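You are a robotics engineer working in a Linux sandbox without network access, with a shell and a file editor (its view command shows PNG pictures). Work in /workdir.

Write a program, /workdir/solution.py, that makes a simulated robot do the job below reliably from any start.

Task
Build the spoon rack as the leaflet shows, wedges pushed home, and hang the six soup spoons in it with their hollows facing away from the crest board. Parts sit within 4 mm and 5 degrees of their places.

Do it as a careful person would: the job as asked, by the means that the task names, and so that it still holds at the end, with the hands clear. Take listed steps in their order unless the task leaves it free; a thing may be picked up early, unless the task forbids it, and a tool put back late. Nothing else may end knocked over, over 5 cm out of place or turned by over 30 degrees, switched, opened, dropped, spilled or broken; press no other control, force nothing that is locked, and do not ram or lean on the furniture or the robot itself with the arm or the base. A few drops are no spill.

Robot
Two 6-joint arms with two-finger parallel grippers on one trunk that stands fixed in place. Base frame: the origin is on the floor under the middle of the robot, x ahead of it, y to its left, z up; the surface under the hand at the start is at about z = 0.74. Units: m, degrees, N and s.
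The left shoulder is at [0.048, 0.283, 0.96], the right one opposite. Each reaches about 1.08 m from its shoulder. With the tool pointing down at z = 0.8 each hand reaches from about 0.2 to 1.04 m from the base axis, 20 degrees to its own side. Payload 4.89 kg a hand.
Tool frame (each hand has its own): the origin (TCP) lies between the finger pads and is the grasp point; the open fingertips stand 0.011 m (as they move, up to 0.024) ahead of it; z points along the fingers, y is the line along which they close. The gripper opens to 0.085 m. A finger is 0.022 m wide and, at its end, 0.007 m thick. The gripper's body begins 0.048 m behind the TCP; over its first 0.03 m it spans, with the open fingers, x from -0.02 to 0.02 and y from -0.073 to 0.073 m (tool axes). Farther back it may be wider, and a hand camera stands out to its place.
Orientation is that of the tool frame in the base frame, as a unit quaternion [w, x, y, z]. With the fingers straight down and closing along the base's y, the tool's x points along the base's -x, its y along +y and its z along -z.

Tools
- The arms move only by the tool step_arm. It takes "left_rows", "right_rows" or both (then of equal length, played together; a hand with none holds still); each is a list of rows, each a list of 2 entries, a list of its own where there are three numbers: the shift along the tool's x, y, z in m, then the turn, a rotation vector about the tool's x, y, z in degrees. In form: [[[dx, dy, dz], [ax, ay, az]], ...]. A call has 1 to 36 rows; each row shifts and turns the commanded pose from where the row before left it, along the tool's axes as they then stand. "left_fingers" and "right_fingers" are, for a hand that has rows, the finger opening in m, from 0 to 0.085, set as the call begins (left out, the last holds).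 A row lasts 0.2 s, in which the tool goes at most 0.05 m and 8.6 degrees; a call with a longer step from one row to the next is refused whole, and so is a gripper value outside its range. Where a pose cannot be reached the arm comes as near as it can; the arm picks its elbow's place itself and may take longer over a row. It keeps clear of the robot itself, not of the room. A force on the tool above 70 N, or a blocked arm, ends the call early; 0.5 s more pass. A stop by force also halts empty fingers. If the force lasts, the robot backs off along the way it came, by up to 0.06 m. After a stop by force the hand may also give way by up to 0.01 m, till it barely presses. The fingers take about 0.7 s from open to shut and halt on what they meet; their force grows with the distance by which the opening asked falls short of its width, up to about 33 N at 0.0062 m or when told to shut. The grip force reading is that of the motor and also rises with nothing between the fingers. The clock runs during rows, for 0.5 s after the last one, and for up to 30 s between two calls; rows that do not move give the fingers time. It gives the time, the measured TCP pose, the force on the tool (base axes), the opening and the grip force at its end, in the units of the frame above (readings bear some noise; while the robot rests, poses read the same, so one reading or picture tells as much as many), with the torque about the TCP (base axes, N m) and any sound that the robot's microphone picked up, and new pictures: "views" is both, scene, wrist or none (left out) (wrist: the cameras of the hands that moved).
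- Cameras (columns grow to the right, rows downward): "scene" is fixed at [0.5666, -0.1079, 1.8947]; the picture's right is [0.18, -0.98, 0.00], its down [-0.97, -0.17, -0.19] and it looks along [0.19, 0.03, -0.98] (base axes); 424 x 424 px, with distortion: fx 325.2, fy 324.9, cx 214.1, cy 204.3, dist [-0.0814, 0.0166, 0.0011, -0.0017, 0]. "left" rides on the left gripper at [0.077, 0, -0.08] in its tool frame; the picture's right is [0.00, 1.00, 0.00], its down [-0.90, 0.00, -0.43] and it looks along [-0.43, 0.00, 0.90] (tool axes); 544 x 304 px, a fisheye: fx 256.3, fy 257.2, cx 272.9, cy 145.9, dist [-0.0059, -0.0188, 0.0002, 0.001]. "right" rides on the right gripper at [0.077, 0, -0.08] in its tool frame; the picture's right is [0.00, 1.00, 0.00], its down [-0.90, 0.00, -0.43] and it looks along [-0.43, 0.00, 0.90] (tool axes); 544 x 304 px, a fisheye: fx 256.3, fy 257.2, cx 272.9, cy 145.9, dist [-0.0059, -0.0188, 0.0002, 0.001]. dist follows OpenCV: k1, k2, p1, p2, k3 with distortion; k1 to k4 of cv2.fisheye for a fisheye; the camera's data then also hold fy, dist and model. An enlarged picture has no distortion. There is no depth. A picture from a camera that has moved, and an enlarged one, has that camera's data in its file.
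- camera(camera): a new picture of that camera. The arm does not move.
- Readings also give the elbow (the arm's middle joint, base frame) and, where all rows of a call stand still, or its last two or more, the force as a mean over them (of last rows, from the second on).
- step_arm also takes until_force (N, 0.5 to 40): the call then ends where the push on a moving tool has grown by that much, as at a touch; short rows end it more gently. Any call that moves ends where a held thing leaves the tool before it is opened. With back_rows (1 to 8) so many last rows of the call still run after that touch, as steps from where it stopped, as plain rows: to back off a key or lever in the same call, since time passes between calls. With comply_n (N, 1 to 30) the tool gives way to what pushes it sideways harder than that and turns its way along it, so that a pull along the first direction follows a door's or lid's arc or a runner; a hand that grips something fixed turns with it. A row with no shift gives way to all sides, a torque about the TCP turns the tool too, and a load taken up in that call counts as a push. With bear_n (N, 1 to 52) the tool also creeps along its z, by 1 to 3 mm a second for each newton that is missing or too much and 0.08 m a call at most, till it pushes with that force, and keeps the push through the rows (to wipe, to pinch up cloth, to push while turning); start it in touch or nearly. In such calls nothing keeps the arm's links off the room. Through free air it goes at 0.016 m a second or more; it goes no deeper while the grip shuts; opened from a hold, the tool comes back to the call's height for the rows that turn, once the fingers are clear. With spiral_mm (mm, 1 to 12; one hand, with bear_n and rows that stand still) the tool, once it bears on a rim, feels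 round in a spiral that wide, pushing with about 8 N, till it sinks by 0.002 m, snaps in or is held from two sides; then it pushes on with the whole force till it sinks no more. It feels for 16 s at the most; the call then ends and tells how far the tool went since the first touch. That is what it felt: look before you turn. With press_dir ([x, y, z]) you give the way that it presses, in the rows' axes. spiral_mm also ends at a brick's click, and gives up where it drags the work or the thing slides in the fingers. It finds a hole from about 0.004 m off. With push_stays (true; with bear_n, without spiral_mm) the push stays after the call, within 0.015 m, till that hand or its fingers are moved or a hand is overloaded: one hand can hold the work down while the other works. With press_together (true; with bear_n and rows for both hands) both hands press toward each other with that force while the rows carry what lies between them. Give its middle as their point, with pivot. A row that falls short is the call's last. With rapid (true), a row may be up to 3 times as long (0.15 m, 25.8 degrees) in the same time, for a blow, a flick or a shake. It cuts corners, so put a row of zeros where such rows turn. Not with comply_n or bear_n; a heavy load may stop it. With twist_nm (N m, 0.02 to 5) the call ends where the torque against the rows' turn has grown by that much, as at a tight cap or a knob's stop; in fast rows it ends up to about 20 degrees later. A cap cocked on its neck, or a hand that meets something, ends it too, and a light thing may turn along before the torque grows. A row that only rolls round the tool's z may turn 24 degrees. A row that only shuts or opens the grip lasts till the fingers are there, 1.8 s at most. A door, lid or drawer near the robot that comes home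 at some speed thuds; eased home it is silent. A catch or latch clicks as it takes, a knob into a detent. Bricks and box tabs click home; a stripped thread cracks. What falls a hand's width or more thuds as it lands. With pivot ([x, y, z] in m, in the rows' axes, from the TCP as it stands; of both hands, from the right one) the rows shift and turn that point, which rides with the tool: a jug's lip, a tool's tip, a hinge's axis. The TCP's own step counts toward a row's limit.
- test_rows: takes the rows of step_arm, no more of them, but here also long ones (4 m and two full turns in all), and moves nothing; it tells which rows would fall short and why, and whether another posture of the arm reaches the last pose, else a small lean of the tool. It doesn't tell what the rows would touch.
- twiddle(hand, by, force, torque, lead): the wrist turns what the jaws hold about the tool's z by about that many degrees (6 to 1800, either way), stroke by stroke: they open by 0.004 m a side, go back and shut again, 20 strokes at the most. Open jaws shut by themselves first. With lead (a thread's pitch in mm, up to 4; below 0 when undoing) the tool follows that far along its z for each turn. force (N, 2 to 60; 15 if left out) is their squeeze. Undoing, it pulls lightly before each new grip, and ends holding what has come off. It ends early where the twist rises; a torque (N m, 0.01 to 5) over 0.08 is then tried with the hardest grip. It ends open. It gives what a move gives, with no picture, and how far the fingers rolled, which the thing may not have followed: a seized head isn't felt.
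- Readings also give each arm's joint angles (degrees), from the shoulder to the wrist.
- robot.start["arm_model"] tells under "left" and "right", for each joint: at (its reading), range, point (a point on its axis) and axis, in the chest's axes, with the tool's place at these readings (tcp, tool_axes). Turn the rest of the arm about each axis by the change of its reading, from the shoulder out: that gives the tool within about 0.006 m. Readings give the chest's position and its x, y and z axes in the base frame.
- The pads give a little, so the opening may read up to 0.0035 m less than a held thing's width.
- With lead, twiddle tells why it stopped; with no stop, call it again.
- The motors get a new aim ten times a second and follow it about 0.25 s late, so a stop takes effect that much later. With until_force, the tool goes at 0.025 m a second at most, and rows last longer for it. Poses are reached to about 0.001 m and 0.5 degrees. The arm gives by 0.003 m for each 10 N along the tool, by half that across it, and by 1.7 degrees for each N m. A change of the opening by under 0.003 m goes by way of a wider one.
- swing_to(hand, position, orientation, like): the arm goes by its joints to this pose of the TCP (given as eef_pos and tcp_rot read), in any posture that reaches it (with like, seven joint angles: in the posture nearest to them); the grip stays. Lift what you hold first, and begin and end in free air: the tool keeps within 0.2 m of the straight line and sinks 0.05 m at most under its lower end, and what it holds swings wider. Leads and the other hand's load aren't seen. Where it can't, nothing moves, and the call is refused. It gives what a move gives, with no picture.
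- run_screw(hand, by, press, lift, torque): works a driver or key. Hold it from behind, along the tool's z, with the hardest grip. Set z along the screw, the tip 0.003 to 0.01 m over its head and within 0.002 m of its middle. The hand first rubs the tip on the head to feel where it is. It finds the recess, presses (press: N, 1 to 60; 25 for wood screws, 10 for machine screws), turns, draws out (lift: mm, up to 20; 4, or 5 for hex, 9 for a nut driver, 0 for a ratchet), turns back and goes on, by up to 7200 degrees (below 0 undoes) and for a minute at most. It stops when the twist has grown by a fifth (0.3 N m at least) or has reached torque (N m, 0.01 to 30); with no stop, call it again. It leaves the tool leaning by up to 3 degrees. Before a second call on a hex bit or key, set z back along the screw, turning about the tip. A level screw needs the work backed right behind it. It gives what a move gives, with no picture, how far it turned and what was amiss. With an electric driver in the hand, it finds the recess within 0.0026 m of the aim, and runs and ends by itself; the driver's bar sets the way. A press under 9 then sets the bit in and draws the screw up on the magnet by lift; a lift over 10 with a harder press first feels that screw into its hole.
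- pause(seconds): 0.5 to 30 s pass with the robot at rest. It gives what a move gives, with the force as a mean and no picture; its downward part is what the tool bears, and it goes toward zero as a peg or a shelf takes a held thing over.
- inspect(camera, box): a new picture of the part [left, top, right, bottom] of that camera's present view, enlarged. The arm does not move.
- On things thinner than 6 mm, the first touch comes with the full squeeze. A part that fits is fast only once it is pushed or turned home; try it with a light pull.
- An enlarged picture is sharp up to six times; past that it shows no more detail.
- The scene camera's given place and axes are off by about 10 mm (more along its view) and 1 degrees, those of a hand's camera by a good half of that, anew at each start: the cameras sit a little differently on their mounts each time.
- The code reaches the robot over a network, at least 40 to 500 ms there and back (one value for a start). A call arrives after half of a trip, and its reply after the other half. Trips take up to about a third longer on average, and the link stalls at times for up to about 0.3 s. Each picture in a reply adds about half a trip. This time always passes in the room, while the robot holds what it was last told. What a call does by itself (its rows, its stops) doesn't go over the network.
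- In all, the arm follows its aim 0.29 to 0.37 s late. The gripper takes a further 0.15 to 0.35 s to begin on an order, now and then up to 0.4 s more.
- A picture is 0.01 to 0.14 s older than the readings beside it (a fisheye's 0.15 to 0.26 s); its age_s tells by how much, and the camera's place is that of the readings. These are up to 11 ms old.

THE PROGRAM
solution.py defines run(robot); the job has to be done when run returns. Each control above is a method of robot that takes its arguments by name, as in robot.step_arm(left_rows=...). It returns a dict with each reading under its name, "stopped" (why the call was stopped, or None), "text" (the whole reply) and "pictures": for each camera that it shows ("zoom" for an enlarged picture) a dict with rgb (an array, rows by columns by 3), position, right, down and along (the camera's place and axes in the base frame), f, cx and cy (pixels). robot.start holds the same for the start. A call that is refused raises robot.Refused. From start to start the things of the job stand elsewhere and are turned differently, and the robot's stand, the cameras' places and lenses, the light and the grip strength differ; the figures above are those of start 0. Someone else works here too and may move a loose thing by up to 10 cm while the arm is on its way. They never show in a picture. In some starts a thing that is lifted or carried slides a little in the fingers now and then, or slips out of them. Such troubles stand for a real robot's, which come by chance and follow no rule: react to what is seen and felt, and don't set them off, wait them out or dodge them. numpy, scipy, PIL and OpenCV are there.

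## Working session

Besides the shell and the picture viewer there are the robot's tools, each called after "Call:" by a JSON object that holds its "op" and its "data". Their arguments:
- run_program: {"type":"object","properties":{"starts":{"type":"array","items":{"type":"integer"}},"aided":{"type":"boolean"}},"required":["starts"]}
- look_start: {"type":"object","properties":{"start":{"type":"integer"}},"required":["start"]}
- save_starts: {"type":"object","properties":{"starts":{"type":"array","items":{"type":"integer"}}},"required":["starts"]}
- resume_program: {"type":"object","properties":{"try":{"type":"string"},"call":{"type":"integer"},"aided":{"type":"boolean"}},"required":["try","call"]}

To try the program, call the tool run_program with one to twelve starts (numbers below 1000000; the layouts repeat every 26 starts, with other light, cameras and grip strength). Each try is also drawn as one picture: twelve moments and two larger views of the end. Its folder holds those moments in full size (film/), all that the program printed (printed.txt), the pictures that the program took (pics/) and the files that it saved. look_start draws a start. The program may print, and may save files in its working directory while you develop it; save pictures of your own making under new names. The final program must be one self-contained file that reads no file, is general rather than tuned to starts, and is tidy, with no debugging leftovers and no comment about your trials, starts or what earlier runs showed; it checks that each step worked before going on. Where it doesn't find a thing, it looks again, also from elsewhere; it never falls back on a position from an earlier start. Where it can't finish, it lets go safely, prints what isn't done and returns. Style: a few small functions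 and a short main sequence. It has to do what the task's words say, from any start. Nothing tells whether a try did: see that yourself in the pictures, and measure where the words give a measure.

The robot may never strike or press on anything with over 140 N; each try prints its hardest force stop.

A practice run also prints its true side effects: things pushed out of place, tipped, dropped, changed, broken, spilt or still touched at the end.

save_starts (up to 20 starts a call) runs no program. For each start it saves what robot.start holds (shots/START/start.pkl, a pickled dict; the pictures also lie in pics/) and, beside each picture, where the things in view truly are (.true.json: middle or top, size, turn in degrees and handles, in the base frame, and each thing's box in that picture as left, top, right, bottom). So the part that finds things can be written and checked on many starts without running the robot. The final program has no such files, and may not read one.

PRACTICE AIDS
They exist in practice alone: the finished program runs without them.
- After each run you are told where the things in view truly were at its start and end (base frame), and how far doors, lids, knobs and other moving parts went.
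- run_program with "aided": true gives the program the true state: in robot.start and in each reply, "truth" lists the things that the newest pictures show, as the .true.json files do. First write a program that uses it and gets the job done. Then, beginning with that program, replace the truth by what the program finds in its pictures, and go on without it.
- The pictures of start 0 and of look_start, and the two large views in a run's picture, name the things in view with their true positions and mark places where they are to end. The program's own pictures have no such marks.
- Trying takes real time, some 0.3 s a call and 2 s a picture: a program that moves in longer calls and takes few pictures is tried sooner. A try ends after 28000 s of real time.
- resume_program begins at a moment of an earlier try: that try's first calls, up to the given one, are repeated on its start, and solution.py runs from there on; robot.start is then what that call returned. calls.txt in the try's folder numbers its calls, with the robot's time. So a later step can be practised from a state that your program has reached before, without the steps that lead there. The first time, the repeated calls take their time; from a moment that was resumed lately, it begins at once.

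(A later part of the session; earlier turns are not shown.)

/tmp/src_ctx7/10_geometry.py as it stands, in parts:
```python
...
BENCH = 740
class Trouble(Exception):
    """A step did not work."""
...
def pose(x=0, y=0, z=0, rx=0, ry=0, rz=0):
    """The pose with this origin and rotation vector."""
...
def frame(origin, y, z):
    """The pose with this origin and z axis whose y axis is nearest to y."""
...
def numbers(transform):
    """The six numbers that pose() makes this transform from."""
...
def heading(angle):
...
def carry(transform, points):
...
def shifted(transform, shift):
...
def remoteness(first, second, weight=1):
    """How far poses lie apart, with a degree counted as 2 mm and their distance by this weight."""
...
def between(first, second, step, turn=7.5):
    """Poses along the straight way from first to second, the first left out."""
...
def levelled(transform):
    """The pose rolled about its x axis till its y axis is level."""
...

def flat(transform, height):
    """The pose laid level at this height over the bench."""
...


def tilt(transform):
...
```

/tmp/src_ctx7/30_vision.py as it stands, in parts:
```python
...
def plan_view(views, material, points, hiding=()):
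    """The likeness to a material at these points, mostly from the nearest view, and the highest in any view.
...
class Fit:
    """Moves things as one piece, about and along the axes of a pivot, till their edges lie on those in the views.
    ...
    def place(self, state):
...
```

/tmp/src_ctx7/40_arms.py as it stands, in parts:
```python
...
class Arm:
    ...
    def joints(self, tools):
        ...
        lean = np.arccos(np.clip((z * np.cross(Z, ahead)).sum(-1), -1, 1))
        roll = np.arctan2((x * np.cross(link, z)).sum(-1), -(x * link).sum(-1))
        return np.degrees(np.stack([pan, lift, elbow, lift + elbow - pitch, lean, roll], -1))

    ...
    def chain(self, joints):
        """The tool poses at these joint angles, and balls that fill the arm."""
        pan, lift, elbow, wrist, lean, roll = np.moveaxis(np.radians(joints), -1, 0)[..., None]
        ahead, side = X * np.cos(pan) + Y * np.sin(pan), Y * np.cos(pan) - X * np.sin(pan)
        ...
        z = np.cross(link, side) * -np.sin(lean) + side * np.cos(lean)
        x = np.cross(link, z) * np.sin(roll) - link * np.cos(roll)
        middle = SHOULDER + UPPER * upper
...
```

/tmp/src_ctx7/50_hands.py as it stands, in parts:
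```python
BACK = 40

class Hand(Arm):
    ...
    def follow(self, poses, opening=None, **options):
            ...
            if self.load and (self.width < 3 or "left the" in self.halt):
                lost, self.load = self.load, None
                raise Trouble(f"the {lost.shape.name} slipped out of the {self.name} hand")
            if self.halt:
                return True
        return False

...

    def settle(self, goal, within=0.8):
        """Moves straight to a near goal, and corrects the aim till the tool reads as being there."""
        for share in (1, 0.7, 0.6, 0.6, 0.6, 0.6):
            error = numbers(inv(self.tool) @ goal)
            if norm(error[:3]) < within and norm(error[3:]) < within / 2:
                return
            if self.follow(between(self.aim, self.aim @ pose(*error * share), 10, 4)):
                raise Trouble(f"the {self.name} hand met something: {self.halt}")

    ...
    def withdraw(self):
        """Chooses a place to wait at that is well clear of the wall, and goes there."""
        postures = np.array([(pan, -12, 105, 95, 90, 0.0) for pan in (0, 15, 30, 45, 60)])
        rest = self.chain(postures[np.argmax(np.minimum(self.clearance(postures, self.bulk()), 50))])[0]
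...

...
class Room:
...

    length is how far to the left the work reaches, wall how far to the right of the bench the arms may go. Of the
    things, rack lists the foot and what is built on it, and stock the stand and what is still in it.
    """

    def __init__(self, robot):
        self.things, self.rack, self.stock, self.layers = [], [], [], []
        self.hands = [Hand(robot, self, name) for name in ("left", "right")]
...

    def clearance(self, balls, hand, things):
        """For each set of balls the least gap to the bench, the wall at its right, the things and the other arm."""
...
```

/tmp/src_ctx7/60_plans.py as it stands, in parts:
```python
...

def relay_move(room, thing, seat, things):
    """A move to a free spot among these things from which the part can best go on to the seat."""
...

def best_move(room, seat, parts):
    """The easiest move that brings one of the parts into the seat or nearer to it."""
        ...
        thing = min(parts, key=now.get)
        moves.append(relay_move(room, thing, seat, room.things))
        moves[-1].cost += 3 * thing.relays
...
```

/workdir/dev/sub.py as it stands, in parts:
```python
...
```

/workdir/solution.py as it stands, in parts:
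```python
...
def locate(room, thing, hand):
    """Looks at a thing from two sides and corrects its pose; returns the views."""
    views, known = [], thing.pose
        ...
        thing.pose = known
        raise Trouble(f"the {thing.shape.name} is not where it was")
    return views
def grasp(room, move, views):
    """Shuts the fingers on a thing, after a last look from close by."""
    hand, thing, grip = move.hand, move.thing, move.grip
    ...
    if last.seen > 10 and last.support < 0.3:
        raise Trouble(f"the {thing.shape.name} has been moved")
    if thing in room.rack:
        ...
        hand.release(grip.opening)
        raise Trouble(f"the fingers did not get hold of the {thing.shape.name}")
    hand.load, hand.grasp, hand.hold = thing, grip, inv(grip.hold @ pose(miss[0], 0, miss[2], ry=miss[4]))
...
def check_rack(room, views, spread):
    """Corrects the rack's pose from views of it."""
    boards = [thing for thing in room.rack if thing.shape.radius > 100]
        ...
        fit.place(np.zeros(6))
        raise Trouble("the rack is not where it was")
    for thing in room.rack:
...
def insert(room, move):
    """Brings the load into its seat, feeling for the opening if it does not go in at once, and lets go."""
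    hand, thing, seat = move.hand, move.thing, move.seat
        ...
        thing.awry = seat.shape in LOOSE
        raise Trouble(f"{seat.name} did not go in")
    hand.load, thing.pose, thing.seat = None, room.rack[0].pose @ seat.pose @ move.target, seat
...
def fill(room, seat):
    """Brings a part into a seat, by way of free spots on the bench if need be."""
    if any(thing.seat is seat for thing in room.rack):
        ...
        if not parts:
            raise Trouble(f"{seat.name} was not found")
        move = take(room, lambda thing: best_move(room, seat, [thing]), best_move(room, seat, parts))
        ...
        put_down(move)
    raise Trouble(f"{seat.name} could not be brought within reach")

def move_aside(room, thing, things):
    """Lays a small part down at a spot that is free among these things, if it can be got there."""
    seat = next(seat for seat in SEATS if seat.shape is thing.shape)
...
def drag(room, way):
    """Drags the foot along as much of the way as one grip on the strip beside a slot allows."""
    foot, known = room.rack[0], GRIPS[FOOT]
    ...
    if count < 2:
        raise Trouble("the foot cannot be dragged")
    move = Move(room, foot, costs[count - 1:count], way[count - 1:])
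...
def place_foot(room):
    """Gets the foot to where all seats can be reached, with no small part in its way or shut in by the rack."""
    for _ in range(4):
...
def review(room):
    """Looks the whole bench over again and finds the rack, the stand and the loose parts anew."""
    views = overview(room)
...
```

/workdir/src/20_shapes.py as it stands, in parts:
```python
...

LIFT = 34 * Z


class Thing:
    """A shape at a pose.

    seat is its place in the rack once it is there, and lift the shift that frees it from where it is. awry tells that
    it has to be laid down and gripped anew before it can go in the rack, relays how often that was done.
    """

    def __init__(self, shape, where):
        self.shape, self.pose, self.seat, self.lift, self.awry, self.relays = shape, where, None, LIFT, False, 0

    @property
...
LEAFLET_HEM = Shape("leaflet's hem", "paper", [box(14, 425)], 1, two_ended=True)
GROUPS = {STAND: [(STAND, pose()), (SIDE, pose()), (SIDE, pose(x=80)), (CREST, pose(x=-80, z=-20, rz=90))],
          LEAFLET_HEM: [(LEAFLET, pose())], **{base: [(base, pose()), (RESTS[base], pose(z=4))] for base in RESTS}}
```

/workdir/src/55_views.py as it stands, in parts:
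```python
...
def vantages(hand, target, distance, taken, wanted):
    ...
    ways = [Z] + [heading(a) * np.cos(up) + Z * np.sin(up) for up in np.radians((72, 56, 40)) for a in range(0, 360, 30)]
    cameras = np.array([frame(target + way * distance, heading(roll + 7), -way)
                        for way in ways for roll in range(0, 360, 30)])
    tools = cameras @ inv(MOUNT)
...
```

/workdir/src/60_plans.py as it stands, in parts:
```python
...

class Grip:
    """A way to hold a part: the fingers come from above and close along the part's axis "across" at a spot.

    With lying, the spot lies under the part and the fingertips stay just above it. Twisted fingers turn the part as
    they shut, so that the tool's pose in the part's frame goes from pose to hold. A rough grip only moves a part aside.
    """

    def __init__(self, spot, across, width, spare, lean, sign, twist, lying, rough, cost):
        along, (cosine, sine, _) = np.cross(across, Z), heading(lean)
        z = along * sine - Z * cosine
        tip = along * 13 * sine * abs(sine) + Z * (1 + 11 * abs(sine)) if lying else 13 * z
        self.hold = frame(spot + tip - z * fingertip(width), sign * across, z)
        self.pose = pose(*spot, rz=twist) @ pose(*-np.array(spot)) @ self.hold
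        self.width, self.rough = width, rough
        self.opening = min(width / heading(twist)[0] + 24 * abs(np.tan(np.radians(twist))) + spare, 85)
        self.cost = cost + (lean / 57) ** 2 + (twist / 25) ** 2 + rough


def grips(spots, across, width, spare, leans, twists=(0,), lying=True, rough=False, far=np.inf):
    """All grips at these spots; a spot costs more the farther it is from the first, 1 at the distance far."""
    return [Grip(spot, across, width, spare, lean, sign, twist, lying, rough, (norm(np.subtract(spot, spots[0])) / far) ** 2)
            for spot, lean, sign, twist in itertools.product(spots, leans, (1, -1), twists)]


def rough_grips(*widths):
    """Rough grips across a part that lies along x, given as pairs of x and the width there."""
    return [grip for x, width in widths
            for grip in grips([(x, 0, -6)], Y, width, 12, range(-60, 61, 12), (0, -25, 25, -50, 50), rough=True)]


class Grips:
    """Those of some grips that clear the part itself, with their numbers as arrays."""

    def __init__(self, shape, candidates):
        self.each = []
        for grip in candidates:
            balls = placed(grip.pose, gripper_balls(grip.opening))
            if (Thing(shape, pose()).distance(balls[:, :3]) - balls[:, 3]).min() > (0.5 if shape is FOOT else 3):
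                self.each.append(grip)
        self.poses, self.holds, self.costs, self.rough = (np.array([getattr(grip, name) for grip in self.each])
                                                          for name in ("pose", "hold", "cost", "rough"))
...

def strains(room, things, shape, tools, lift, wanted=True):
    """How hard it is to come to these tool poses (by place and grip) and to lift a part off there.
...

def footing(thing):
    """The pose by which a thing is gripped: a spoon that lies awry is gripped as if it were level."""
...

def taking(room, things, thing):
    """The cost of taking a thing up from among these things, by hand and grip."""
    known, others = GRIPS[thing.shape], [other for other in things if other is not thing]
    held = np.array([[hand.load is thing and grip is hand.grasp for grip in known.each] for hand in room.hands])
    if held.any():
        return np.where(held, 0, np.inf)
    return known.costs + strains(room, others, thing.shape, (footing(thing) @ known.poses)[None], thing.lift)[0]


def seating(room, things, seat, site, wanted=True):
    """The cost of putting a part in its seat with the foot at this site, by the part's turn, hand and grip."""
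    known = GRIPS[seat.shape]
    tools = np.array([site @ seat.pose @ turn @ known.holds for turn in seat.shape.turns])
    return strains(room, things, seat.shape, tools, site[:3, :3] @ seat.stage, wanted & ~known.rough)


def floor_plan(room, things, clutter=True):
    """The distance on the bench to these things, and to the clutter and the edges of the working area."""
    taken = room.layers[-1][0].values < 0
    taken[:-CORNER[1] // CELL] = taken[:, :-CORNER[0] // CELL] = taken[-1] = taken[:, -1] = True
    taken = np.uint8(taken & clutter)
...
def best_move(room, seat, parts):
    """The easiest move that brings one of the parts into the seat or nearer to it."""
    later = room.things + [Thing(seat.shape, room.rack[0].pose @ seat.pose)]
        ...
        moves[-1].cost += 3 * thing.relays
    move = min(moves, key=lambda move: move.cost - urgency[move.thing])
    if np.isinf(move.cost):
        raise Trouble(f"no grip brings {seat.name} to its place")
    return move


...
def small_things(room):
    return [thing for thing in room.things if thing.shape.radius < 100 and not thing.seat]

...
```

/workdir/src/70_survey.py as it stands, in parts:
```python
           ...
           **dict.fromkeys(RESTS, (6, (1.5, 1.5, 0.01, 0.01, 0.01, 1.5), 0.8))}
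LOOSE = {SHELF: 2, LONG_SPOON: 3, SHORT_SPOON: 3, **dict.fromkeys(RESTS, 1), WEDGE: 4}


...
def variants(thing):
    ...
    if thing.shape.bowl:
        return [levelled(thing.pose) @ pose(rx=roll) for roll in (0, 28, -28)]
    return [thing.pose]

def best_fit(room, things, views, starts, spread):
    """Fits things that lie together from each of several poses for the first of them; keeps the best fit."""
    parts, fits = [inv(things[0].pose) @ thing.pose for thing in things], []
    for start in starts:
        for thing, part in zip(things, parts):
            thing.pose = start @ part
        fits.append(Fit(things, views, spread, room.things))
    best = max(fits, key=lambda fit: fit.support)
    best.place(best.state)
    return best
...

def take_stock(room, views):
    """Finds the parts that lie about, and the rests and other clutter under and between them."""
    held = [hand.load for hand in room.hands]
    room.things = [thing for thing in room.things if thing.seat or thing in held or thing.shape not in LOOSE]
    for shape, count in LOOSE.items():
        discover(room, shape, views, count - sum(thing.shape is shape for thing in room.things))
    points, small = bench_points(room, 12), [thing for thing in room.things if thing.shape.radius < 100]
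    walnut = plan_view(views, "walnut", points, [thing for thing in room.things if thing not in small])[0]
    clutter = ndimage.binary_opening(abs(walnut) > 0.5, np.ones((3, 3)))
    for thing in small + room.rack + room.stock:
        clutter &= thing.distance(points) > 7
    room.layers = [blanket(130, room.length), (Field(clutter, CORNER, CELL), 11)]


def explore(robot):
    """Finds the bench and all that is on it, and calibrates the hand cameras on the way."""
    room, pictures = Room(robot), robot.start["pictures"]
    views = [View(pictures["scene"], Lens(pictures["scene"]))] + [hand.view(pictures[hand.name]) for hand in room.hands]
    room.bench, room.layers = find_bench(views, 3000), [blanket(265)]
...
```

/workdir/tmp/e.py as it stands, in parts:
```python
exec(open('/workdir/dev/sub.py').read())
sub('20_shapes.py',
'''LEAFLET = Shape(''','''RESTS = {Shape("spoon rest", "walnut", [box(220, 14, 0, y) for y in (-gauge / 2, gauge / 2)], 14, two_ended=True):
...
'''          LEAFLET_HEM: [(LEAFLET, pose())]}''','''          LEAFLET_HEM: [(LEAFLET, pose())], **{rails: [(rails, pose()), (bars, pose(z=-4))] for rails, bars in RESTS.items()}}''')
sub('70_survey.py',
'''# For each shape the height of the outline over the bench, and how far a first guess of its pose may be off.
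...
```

```bash
cd /workdir; cat > tmp/e1.py <<'E'
exec(open('/workdir/dev/sub.py').read())
sub('10_geometry.py',
'''def flat(transform, height):''',
'''def roll(transform):
    """The angle by which the pose is rolled about its x axis."""
    return numbers(inv(levelled(transform)) @ transform)[3]


def flat(transform, height):''')
sub('20_shapes.py',
'''    seat is its place in the rack once it is there, and lift the shift that frees it from where it is. awry tells that
    it has to be laid down and gripped anew before it can go in the rack, relays how often that was done.
    """

    def __init__(self, shape, where):
        self.shape, self.pose, self.seat, self.lift, self.awry, self.relays = shape, where, None, LIFT, False, 0
''',
'''    seat is its place in the rack once it is there, and origin the pose it was last taken from. awry tells that it has
    to be laid down and gripped anew before it can go in the rack, relays how often that was done.
    """

    def __init__(self, shape, where):
        self.shape, self.pose, self.origin, self.seat, self.awry, self.relays = shape, where, where, None, False, 0
''',
'''LIFT = 34 * Z


''','')
sub('40_arms.py',
'''        roll = np.arctan2((x * np.cross(link, z)).sum(-1), -(x * link).sum(-1))
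        return np.degrees(np.stack([pan, lift, elbow, lift + elbow - pitch, lean, roll], -1))''',
'''        spin = np.arctan2((x * np.cross(link, z)).sum(-1), -(x * link).sum(-1))
        return np.degrees(np.stack([pan, lift, elbow, lift + elbow - pitch, lean, spin], -1))''',
'pan, lift, elbow, wrist, lean, roll = ','pan, lift, elbow, wrist, lean, spin = ',
'np.sin(roll) - link * np.cos(roll)','np.sin(spin) - link * np.cos(spin)')
sub('55_views.py','heading(roll + 7)','heading(spin + 7)','for roll in range','for spin in range')
sub('50_hands.py',
'BACK = 40','BACK, LIFT = 40, 34 * Z',
'''                lost, self.load = self.load, None
                raise''',
'''                lost, self.load = self.load, None
                lost.pose = lost.origin
                self.grip(self.grasp.opening)
                raise''',
'''    def settle(self, goal, within=0.8):
        """Moves straight to a near goal, and corrects the aim till the tool reads as being there."""
        for share in (1, 0.7, 0.6, 0.6, 0.6, 0.6):
            error = numbers(inv(self.tool) @ goal)
            if norm(error[:3]) < within and norm(error[3:]) < within / 2:
                return
            if self.follow(between(self.aim, self.aim @ pose(*error * share), 10, 4)):''',
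'''    def settle(self, goal, within=0.8, tip=pose()):
        """Moves straight to a near goal, and corrects the aim till the tool, or a tip that it carries, is there."""
        for share in (1, 0.7, 0.6, 0.6, 0.6, 0.6):
            error = numbers(inv(self.tool @ tip) @ goal @ tip)
            if norm(error[:3]) < within and norm(error[3:]) < 0.7 * within:
                return
            if self.follow(between(self.aim, self.aim @ tip @ pose(*error * share) @ inv(tip), 10, 4)):''',
'for pan in (0, 15, 30, 45, 60)]','for pan in range(-30, 61, 15)]',
'''    things, rack lists the foot and what is built on it, and stock the stand and what is still in it.
''','''    things, rack lists the foot and what is built on it, and stock the stand and what came in it and is not yet in the
    rack. misses lists the tool poses at which a grip has failed.
''',
'self.things, self.rack, self.stock, self.layers = [], [], [], []','self.things, self.rack, self.stock, self.layers, self.misses = [], [], [], [], []',
'''    def clearance(self, balls, hand, things):''',
'''    def loads(self):
        return [hand.load for hand in self.hands if hand.load]

    def clearance(self, balls, hand, things):''')
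s=open('/workdir/src/60_plans.py').read()
a=s.index('class Grip:'); b=s.index('def strains(')
s=s[:a]+'''class Grip:
    """A way to hold a part: the fingers come from above and close along the part's axis "across" at a spot.

    With lying, the spot lies under the part and the fingertips stay just above it. Fingers that are twisted about z or
    banked about x turn the part as they shut, so that the tool's pose in the part's frame goes from pose to hold.
    A rough grip only serves to move a part aside.
    """

    def __init__(self, spot, across, width, spare, lean, sign, twist, bank, lying, rough, cost):
        along, (cosine, sine, _), middle = np.cross(across, Z), heading(lean), np.array(spot) * (1, 1, 0)
        z = along * sine - Z * cosine
        tip = along * 13 * sine * abs(sine) + Z * (1 + 11 * abs(sine)) if lying else 13 * z
        self.hold = frame(spot + tip - z * fingertip(width), sign * across, z)
        self.pose = pose(*middle, rz=twist) @ pose(rx=bank) @ pose(*-middle) @ self.hold
        self.width, self.bank, self.rough = width, bank, rough
        self.opening = min(width / heading(twist)[0] + 24 * abs(np.tan(np.radians(twist))) + spare, 85)
        self.cost = cost + (lean / 57) ** 2 + (twist / 25) ** 2 + (bank / 16) ** 2 + rough


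def grips(spots, across, width, spare, leans, twists=(0,), banks=(0,), lying=True, rough=False, far=np.inf):
    """All grips at these spots; a spot costs more the farther it is from the first, 1 at the distance far."""
    return [Grip(spot, across, width, spare, *angles, lying, rough, (norm(np.subtract(spot, spots[0])) / far) ** 2)
            for spot, *angles in itertools.product(spots, leans, (1, -1), twists, banks)]


def rough_grips(*places):
    """Rough grips, deep and shallow, across a part that lies along x: for each x, the width there and the most bank."""
    found = []
    for x, width, most in places:
        found += grips([(x, 0, -6)], Y, width, 12, range(-60, 61, 12), (0, -25, 25, -50, 50), rough=True)
        found += grips([(x, 0, -6), (x, 0, -3.5)], Y, width, 9, range(-48, 49, 16), (0, -25, 25),
                       range(-most, most + 1, 12), rough=True, far=2) if most else []
    return found


class Grips:
    """Those of some grips that clear the part itself, with their numbers as arrays.

    bulks holds the balls that fill each gripper, open and as its fingertips come together.
    """

    def __init__(self, shape, candidates):
        self.each = []
        for grip in candidates:
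            balls = placed(grip.pose, gripper_balls(grip.opening))
            if (Thing(shape, pose()).distance(balls[:, :3]) - balls[:, 3]).min() > (0.5 if shape is FOOT else 2):
                self.each.append(grip)
        self.poses, self.holds, self.costs, self.banks, self.rough = (
            np.array([getattr(grip, name) for grip in self.each]) for name in ("pose", "hold", "cost", "bank", "rough"))
        shut = np.array([gripper_balls(grip.width + 2) for grip in self.each])
        self.bulks = np.hstack([[gripper_balls(grip.opening) for grip in self.each], shut[:, shut[0, :, 3] < 4]])


LEANS = range(-70, 71, 10)
GRIPS = {shape: Grips(shape, candidates) for shape, candidates in (
    (FOOT, grips([(x, 0, -7) for x in (-115.15, 115.15)], X, 19.7, 4.8, (-16, -8, 0, 8, 16))),
    (SIDE, grips([(0, 14.5, 132), (0, -2, 124), (0, -34, 76)], X, 10, 24, LEANS, lying=False, far=90)),
    (SHELF, grips([(x, 0, -6) for x in (0, -22, 22, -45, 45, -70, 70)], Y, 44, 14, LEANS, far=60)),
    (CREST, grips([(x, 0, 70 - abs(x) / 8) for x in (0, -20, 20, -40, 40, -60, 60, -80, 80)], Y, 8, 24, LEANS,
                  lying=False, far=60)),
    (WEDGE, grips([(-20, 0, -5)], Y, 13, 16, range(0, 51, 10)) + rough_grips((-12, 13, 0), (12, 10, 0))
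     + grips([(0, 0, -6)], X, 48, 14, range(-60, 61, 12), (0, -20, 20), rough=True)),
    (LONG_SPOON, grips([(46, 0, -6)], Y, 25, 16, range(-10, 41, 10))
     + rough_grips((44, 25, 12), (72, 18, 24), (100, 15, 24), (130, 16, 24))),
    (SHORT_SPOON, grips([(33, 0, -6)], Y, 25, 14, range(-10, 41, 10))
     + rough_grips((34, 24, 12), (60, 17, 24), (88, 15, 24))))}


class Seat:
    """A place in the rack: the part's pose there, and the direction it comes from.

    It is let go short of that pose, after it has gone in by depth or has met this force. pecks lists the shifts, along
    the fingers' pads and across them, at which the opening is felt for.
    """

    def __init__(self, name, shape, where, out, depth, short=0, force=10):
        self.name, self.shape, self.pose, self.out, self.depth = name, shape, where, out, depth
        self.release, self.force, self.beyond = shifted(where, out * short), force, 0 if short else 5
        self.stage = out * (depth + 28) + Z * 12 * (shape is WEDGE)
        along, across = [(a, 0) for a in (2, -2, 4, -4, 6, -6)], [(0, a) for a in (1.4, -1.4, 2.8, -2.8)]
        order = (along[:2] + across + along[2:] if shape.bowl else across[:2] + along + across[2:])
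        self.pecks = [(0, 0)] + (across if shape is WEDGE else order)


def hanging(x, y, z):
    return frame((x, y - 1, z), X, -Y)


SEATS = ([Seat("a side", SIDE, pose(x), Z, 20) for x in (SPAN, -SPAN)]
         + [Seat("the lower shelf", SHELF, pose(0, LOW_Y, 94), Z, 35),
            Seat("the upper shelf", SHELF, pose(0, HIGH_Y, 144), Z, 35)]
         + [Seat("a wedge", WEDGE, pose(end * 98.5, y, z, rz=90 + 90 * end), end * X, 23, 7.5, 3)
            for y, z in ((LOW_Y, 106), (HIGH_Y, 156)) for end in (1, -1)]
         + [Seat("the crest board", CREST, pose(0, CREST_Y, 150), Z, 40)]
         + [Seat("a long spoon", LONG_SPOON, hanging(x, HIGH_Y, 205), Z, 81, 11, 3) for x in (0, 55, -55)]
         + [Seat("a short spoon", SHORT_SPOON, hanging(x, LOW_Y, 138.5), Z, 53, 11, 3) for x in (0, 55, -55)])


'''+s[b:]
a=s.index('def footing('); b=s.index('def floor_plan(')
s=s[:a]+'''def taking(room, things, thing):
    """The cost of taking a thing up from among these things, by hand and grip; a bank may only offset its roll."""
    known, others = GRIPS[thing.shape], [other for other in things if other is not thing]
    held = np.array([[hand.load is thing and grip is hand.grasp for grip in known.each] for hand in room.hands])
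    if held.any():
        return np.where(held, 0, np.inf)
    tools, rolled = thing.pose @ known.poses, roll(thing.pose)
    tried = sum(8 * np.exp(-remoteness(tools, miss) / 40) for miss in room.misses)
    wanted = abs(known.banks + rolled) + abs(known.banks) < abs(rolled) + 8
    return known.costs + tried + strains(room, others, thing.shape, tools[None], LIFT, wanted)[0]


def seating(room, things, seat, site, wanted=True):
    """The cost of putting a part in its seat with the foot at this site, by the part's turn, hand and grip."""
    known = GRIPS[seat.shape]
    tools = np.array([site @ seat.release @ turn @ known.holds for turn in seat.shape.turns])
    return strains(room, things, seat.shape, tools, site[:3, :3] @ seat.stage, wanted & ~known.rough)


'''+s[b:]
open('/workdir/src/60_plans.py','w').write(s)
sub('60_plans.py',
'''    """The easiest move that brings one of the parts into the seat or nearer to it."""''',
'''    """The easiest move that brings one of the parts into the seat or nearer to it; it may be impossible."""''',
'''    move = min(moves, key=lambda move: move.cost - urgency[move.thing])
    if np.isinf(move.cost):
        raise Trouble(f"no grip brings {seat.name} to its place")
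    return move
''','''    return min(moves, key=lambda move: move.cost - urgency[move.thing])
''',
'''    return [thing for thing in room.things if thing.shape.radius < 100 and not thing.seat]''',
'''    return [thing for thing in room.things if thing.shape in SMALL and not thing.seat]''')
sub('20_shapes.py','''GROUPS = {''','''SMALL = (WEDGE, LONG_SPOON, SHORT_SPOON)
GROUPS = {''')
sub('70_survey.py',
'''LOOSE = {SHELF: 2, LONG_SPOON: 3, SHORT_SPOON: 3, **dict.fromkeys(RESTS, 1), WEDGE: 4}''',
'''LOOSE = {SHELF: 2, LONG_SPOON: 3, SHORT_SPOON: 3, **dict.fromkeys(RESTS, 1), WEDGE: 4}
UNDERLAYS = (*RESTS, *RESTS.values())''',
'''        return [levelled(thing.pose) @ pose(rx=roll) for roll in (0, 28, -28)]''',
'''        return [thing.pose] + [levelled(thing.pose) @ pose(rx=angle) for angle in (0, 22, -22, 44, -44)]''',
'''def best_fit(room, things, views, starts, spread):
    """Fits things that lie together from each of several poses for the first of them; keeps the best fit."""
    parts, fits = [inv(things[0].pose) @ thing.pose for thing in things], []
    for start in starts:
        for thing, part in zip(things, parts):
            thing.pose = start @ part
        fits.append(Fit(things, views, spread, room.things))
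    best = max(fits, key=lambda fit: fit.support)
''','''def afloat(room, thing):
    """How far a spoon seems to lie above the bench or rest that bears it; below zero if it seems sunk in."""
    points = carry(thing.pose, thing.shape.points)
    gaps = [other.distance(points).min() for other in room.things if other.shape in UNDERLAYS]
    return min(gaps + [points[:, 2].min() - BENCH])


def best_fit(room, things, views, starts, spread, borne=False):
    """Fits things that lie together from each of several poses for the first of them; keeps the best fit.

    With borne, a fit counts for less if it leaves the thing afloat or sunk.
    """
    parts, fits = [inv(things[0].pose) @ thing.pose for thing in things], {}
    for start in starts:
        for thing, part in zip(things, parts):
            thing.pose = start @ part
        fit = Fit(things, views, spread, room.things)
        fits[fit] = fit.support - (0.04 * max(abs(afloat(room, things[0])) - 1.5, 0) if borne else 0)
    best = max(fits, key=fits.get)
''',
'''    held = [hand.load for hand in room.hands]
    room.things = [thing for thing in room.things if thing.seat or thing in held or thing.shape not in LOOSE]
''','''    room.things = [thing for thing in room.things
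                   if thing.seat or thing in room.loads() or thing.shape not in (*LOOSE, *UNDERLAYS)]
''',
'''    points, small = bench_points(room, 12), [thing for thing in room.things if thing.shape.radius < 100]
    walnut = plan_view(views, "walnut", points, [thing for thing in room.things if thing not in small])[0]
    clutter = ndimage.binary_opening(abs(walnut) > 0.5, np.ones((3, 3)))
    for thing in small + room.rack + room.stock:
        clutter &= thing.distance(points) > 7
''','''    points, low = bench_points(room, 12), [thing for thing in room.things if thing.shape in SMALL + UNDERLAYS]
    walnut = plan_view(views, "walnut", points, room.without(*low))[0]
    clutter = ndimage.binary_opening(abs(walnut) > 0.5, np.ones((3, 3)))
    for thing in low + room.rack + room.stock:
        clutter &= thing.distance(points) > (12 if thing.shape in UNDERLAYS else 7)
''',
'''def explore(robot):
    """Finds the bench and all that is on it, and calibrates the hand cameras on the way."""
    room, pictures = Room(robot), robot.start["pictures"]
''','''def explore(room, pictures):
    """Finds the bench and all that is on it, and calibrates the hand cameras on the way."""
''',
'''    take_stock(room, views)
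    return room''','''    take_stock(room, views)''')
E
python tmp/e1.py
```

```text
(no output)
```

```bash
cd /workdir; df -h . | tail -1; cat > src/80_tasks.py <<'E'
# ---------------------------------------------------------------- handling a part

def fit_loose(room, thing, views, starts, spread):
    """Fits a loose part; one that seems to lie level on the bench or on a rest's rails is laid quite flat there."""
    spoon = thing.shape.bowl > 0
    fit = best_fit(room, [thing], views, starts, spread, spoon)
    height = thing.shape.thick / 2 + 14 * (spoon and thing.centre[2] > BENCH + 14)
    if tilt(thing.pose) < 7 and abs(thing.centre[2] - BENCH - height) < 2.5:
        fit = best_fit(room, [thing], views, [flat(thing.pose, height)], np.array(LEVEL) / 4)
    elif spoon:
        thing.pose = shifted(thing.pose, -Z * np.clip(afloat(room, thing), -1.5, 2))
    thing.awry = spoon and abs(roll(thing.pose)) > 12
    return fit


def locate(room, thing, hands):
    """Looks at a thing from two sides and corrects its pose; returns the views."""
    views, known = [], thing.pose
    for _ in range(2):
        views.append(look_at(hands, thing.centre, 130 + thing.shape.radius, views))
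    if thing in room.rack:
        fit = Fit(room.rack, views, LEVEL, room.things)
    elif thing in room.stock:
        Fit(room.stocked(), views, LEVEL, room.things)
        known, fit = thing.pose, Fit([thing], views, (0.5, 0.5, 0.3, 0.3, 0.3, 0.3), room.things)
    else:
        for base, rails in zip(room.things, room.things[1:]):
            if base.shape in RESTS and base.distance(thing.centre) < 100:
                Fit([base, rails], views, GUESSES[base.shape][1], room.things)
        fit = fit_loose(room, thing, views, variants(thing), GUESSES[thing.shape][1])
    if fit.support < (0.42 if thing.shape.bowl else 0.5):
        thing.pose = known
        raise Trouble(f"the {thing.shape.name} is not where it was")
    return views


def grasp(room, move, views):
    """Shuts the fingers on a thing, after a last look from close by."""
    hand, thing, grip = move.hand, move.thing, move.grip
    hand.go(thing.pose @ grip.pose @ pose(z=-BACK), grip.opening)
    view = hand.look()
    last = Fit([Thing(thing.shape, thing.pose)], [view], (1, 1, 1, 0.7, 0.7, 0.7), room.without(thing))
    if last.seen > 10 and last.support < 0.3:
        raise Trouble(f"the {thing.shape.name} has been moved")
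    if thing in room.rack:
        Fit([thing], views + [view], np.array(LEVEL) / 6, room.things)
    elif thing not in room.stock:
        fit_loose(room, thing, views + [view], [thing.pose], [1.5] * 6)
    goal = thing.pose @ grip.pose
    hand.settle(goal @ pose(z=-14), 0.5 if thing.shape is FOOT else 1, pose(z=20))
    if not hand.shift(goal[:3, 2] * 14, 3, until_force=5):
        hand.settle(goal, 1, pose(z=20))
    miss = numbers(inv(goal) @ hand.tool)
    if miss[2] > -3.5:
        hand.grip(0)
    if miss[2] <= -3.5 or not -5 < hand.width - grip.width < (9 if grip.rough else 4):
        room.misses.append(goal)
        hand.release(grip.opening)
        raise Trouble(f"the fingers did not get hold of the {thing.shape.name}")
    hand.load, hand.grasp, hand.hold = thing, grip, inv(grip.hold @ pose(miss[0], 0, miss[2], ry=miss[4]))
    thing.origin, thing.awry = thing.pose, thing.awry or grip.rough


def take(room, plan, move):
    """Takes a thing up, unless it is held already; plan gives the move anew once the thing has been looked at."""
    thing, views = move.thing, []
    if thing not in room.loads():
        views = locate(room, thing, [move.hand] if np.isfinite(move.cost) else room.working())
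        move = plan(thing)
    if np.isinf(move.cost):
        raise Trouble(f"no grip brings the {thing.shape.name} nearer to its place")
    if views:
        grasp(room, move, views)
        move.hand.shift(LIFT, 6)
    return move


def put_down(hand, target):
    """Lowers the load at a pose till it is borne, and lets go."""
    thing, goal = hand.load, target @ inv(hand.hold)
    hand.go(shifted(goal, LIFT))
    hand.shift(-12 * Z)
    hand.shift(Z * (goal[2, 3] - hand.tool[2, 3] - 2), 2, until_force=3)
    hand.release(hand.grasp.width + 22)
    thing.pose, thing.awry, thing.relays = target, False, thing.relays + 1


def check_hold(room, hand, view):
    """Corrects the load's pose in the hand from a view of it; a board seen edge on must clearly have slid."""
    thing, fits = hand.load, []
    for spread in ((2, 0.4, 2, 1.5, 2.5, 1.5), (5, 0.6, 5, 2, 9, 2)):
        thing.pose = hand.tool @ hand.hold
        fits.append(Fit([thing], [view], spread, room.things, hand.tool))
    fit = fits[fits[1].support > fits[0].support + 0.12]
    fit.place(fit.state)
    if fit.support > 0.5 and (thing.shape in LOOSE or norm(fit.state) > 4):
        hand.hold = inv(hand.tool) @ thing.pose
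    thing.pose = hand.tool @ hand.hold


def check_rack(room, views, spread):
    """Corrects the rack's pose from views of it."""
    boards = [thing for thing in room.rack if thing.shape not in SMALL]
    fit = Fit(boards, views, np.array(LEVEL) * spread / LEVEL[0], room.things)
    if fit.seen > 30 and fit.support < 0.33:
        fit.place(np.zeros(6))
        raise Trouble("the rack is not where it was")
    for thing in room.rack:
        thing.pose = thing.pose if thing in boards else fit.motion @ thing.pose


def seated_tool(room, move, hold, shift):
    """The tool's pose with the move's part, so held, at this shift from where it is to be let go."""
    return room.rack[0].pose @ pose(*shift) @ move.seat.release @ move.target @ inv(hold)


def peck(room, move, along, across):
    """Pushes the load at its seat's opening, shifted so far along and across the pads; tells whether it went in."""
    hand, seat = move.hand, move.seat
    goal, out = seated_tool(room, move, hand.hold, 0 * Z), room.rack[0].pose[:3, :3] @ seat.out
    aside = 3 * Z if seat.shape is WEDGE else np.cross(goal[:3, 1], out) * along
    points = carry(hand.hold, seat.shape.balls[:, :3])
    lead = points @ goal[:3, :3].T @ out
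    tip = pose(*points[lead < lead.min() + 1].mean(0))
    hand.settle(shifted(goal, out * (seat.depth + 7) + aside + goal[:3, 1] * across), tip=tip)
    if seat.shape is WEDGE:
        hand.shift(-6 * Z, 0.5, until_force=1.5)
    hand.shift(-out * (seat.depth + 7 + seat.beyond), 2, until_force=seat.force)
    left = (hand.tool - goal)[:3, 3] @ out
    if left > 8:
        hand.shift(out * (seat.depth + 12 - left), 6)
    return left <= 8


def insert(room, move):
    """Brings the load into its seat, feeling for the opening if it does not go in at once, and lets go."""
    hand, thing, seat = move.hand, move.thing, move.seat
    hand.go(seated_tool(room, move, hand.hold, seat.stage))
    for index, shifts in enumerate(seat.pecks):
        if index % 4 == 0 or seat.shape is SHELF:
            view = hand.look()
            check_hold(room, hand, view)
            check_rack(room, [view], 1.5)
        if peck(room, move, *shifts):
            break
    else:
        hand.shift(room.rack[0].pose[:3, :3] @ (seat.stage - seat.out * (seat.depth + 12)))
        thing.awry = seat.shape in LOOSE
        raise Trouble(f"{seat.name} did not go in")
    hand.load, thing.pose, thing.seat = None, room.rack[0].pose @ seat.pose @ move.target, seat
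    room.rack.append(thing)
    if seat.shape is WEDGE:
        hand.grip(move.grip.width + 10)
        push_home(room, move, 27)
    else:
        hand.release(move.grip.opening if seat.shape.bowl else move.grip.width + 10)


def push_home(room, move, distance):
    """Pushes on a part in its seat with the shut fingers, from this distance, till it is tight."""
    hand, out = move.hand, room.rack[0].pose[:3, :3] @ move.seat.out
    hand.settle(seated_tool(room, move, inv(move.grip.hold), distance * move.seat.out + 1.5 * Z), 1, pose(z=20))
    hand.grip(0)
    hand.shift(-distance * out, 1, until_force=4 if move.seat.shape is WEDGE else 20)
    hand.shift(12 * out, 4)
    hand.shift(-BACK * hand.aim[:3, 2], 10)


# ---------------------------------------------------------------- checking the work

def standing_out(room, thing, views):
    """How far a part stands out of its seat, from these views and as many more as it takes to tell."""
    spread = (3, 3, 4, 6, 3, 3) if thing.shape.bowl else (4, 1, 1, 1, 1, 2) if thing.shape is WEDGE else (2, 2, 2, 1, 1, 1)
    for more in range(4):
        for _ in range(max(2 - len(views), more > 0)):
            views.append(look_at(room.working(), thing.centre, 230, views[-3:]))
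            check_rack(room, views[-2:], 3)
        pivot = shifted(room.rack[0].pose, thing.centre - room.rack[0].pose[:3, 3])
        fit = Fit([Thing(thing.shape, thing.pose)], views[-2:], spread, room.without(thing), pivot)
        if fit.support > 0.5 and (fit.seen > 35 or more > 1):
            return fit.state[:3] @ thing.seat.out
    room.rack.remove(thing)
    thing.pose, thing.seat = thing.origin, None
    raise Trouble(f"the {thing.shape.name} is not in its place")


def verify(room, thing, views):
    """Checks by eye that a part is in its seat, and pushes it home again if it stands out."""
    seat, distance = thing.seat, 34 if thing.shape is WEDGE else 70
    for _ in range(3):
        if standing_out(room, thing, views) < 2.2 or thing.shape.bowl:
            return
        costs = GRIPS[seat.shape].costs + seating(room, room.without(thing), seat, room.rack[0].pose)
        move = Move(room, thing, costs, seat.shape.turns, seat)
        if np.isfinite(move.cost):
            move.hand.go(seated_tool(room, move, inv(move.grip.hold), distance * seat.out + 25 * Z), 20)
            push_home(room, move, distance)
        views.clear()
    print(f"{seat.name} may not be quite home")


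def review(room, offset=0):
    """Looks the whole bench over again and finds the rack, the stand and the loose parts anew."""
    views = overview(room, offset)
    for group in (room.rack, room.stocked()):
        starts = [group[0].pose]
        if Fit(group, nearest(views, group[0], 4), LEVEL, room.things).support < 0.45:
            room.things = room.without(*group)
            starts += [where @ turn for _, where in guesses(room, group[0].shape, views)[:3] for turn in FOOT.turns]
            room.things += group
            best_fit(room, group, nearest(views, group[0], 4), starts, LEVEL)
    take_stock(room, views)


# ---------------------------------------------------------------- the steps of the job

def move_aside(room, thing, things):
    """Lays a small part down at a spot that is free among these things, if it can be got there."""
    plan = functools.partial(relay_move, room, next(seat for seat in SEATS if seat.shape is thing.shape), things)
    move = plan(thing)
    if np.isfinite(move.cost):
        move = take(room, plan, move)
        put_down(move.hand, move.target)


def drag(room, way):
    """Drags the foot along as much of the way as one grip on the strip beside a slot allows."""
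    foot, known = room.rack[0], GRIPS[FOOT]
    costs = np.maximum.accumulate(strains(room, room.without(foot), FOOT, way[:, None] @ known.poses, LIFT)) + known.costs
    count = np.isfinite(costs).any((1, 2)).sum()
    if count < 2:
        raise Trouble("the foot cannot be dragged")
    move = Move(room, foot, costs[count - 1:count], way[count - 1:])
    hand = move.hand
    grasp(room, move, locate(room, foot, [hand]))
    tools = [hand.aim, *way[1:count] @ inv(hand.hold) @ inv(hand.tool) @ hand.aim]
    hand.follow([tool for a, b in zip(tools, tools[1:]) for tool in between(a, b, 7, 2.5)])
    hand.release(move.grip.opening)
    locate(room, foot, [hand])


def place_foot(room):
    """Gets the foot to where all seats can be reached, with no small part in its way or shut in by the rack."""
    for _ in range(4):
        room.rack[0].pose = facing(room, room.rack[0].pose)
        way = way_to_site(room)
        passing = [Thing(FOOT, where) for where in way]
        things = built(facing(room, way[-1])) + passing + room.without(room.rack[0])
        swept = floor_plan(room, passing, False)
        for thing in sorted(small_things(room), key=lambda thing: thing not in room.loads()):
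            blocking = len(way) > 1 and floor_gaps(room, swept, thing.shape, thing.pose) < 8
            shut_in = taking(room, things, thing).min() > 3 + taking(room, room.things, thing).min()
            if blocking or shut_in or thing in room.loads():
                move_aside(room, thing, things)
        if len(way) == 1:
            break
        drag(room, way)
    room.rack[0].pose = facing(room, room.rack[0].pose)


def empty_seats(room, seats):
    return [seat for seat in seats if all(thing.seat is not seat for thing in room.rack)]


def fill(room, seat):
    """Brings a part into a seat, by way of free spots on the bench if need be."""
    for _ in range(4):
        parts = room.loads() or [thing for thing in room.things if thing.shape is seat.shape and not thing.seat]
        if not parts:
            raise Trouble(f"{seat.name} was not found")
        move = take(room, functools.partial(best_move, room, seat), best_move(room, seat, *parts))
        if move.seat:
            insert(room, move)
            return verify(room, move.thing, [move.hand.look()])
        put_down(move.hand, move.target)
    raise Trouble(f"{seat.name} could not be brought within reach")


def build(room, seats):
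    """Fills those of these seats that are empty, then checks all that is in the rack once more."""
    for seat in empty_seats(room, seats):
        fill(room, seat)
    views = []
    for thing in room.rack[1:]:
        verify(room, thing, views)


def persist(room, step, *arguments):
    """Does a step; after trouble, looks the bench over and takes the step up again, six times at most for one part."""
    setbacks = []
    while True:
        try:
            if setbacks:
                review(room, (0, 120, 250)[len(setbacks) % 3])
            return step(room, *arguments)
        except Trouble as trouble:
            setbacks.append(len(room.rack))
            if setbacks.count(len(room.rack)) > 6:
                raise
            print(f"{trouble}; looking again")


def finish(room):
    """Puts back what is still held, draws the hands clear and tells what is not done."""
    for hand in sorted(room.hands, key=Hand.resting):
        try:
            if hand.load:
                put_down(hand, hand.load.origin)
            hand.go(hand.rest)
        except (Trouble, hand.robot.Refused) as trouble:
            print(trouble)
    missing = [seat.name for seat in empty_seats(room, SEATS)]
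    print("not in the rack: " + ", ".join(missing) if missing else "the rack is built and the spoons hang in it")
E
cat > src/90_main.py <<'E'
def run(robot):
    room = Room(robot)
    try:
        explore(room, robot.start["pictures"])
        persist(room, place_foot)
        persist(room, build, SEATS[:4])
        persist(room, review)
        persist(room, build, SEATS[:8])
        persist(room, build, SEATS)
    except (Trouble, robot.Refused) as trouble:
        print("giving up:", trouble)
    finish(room)
E
cat > tmp/e1.py <<'E'
exec(open('/workdir/dev/sub.py').read())
sub('50_hands.py',
'''    def loads(self):
''','''    def working(self):
        return [hand for hand in self.hands if hand.lens.calibrated]

    def stocked(self):
        return [thing for thing in self.stock if not thing.seat and thing not in self.loads()]

    def loads(self):
''',
'''and stock the stand and what came in it and is not yet in the
    rack. misses lists the tool poses at which a grip has failed.''','''and stock the stand and what came in it. misses lists the
    tool poses at which a grip has failed.''')
sub('60_plans.py','def relay_move(room, thing, seat, things):','def relay_move(room, seat, things, thing):',
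'def best_move(room, seat, parts):','def best_move(room, seat, *parts):',
'relay_move(room, thing, seat, room.things)','relay_move(room, seat, room.things, thing)')
E
python tmp/e1.py
```

```text
/dev/vda        252G  2.6G   79G   4% /
```

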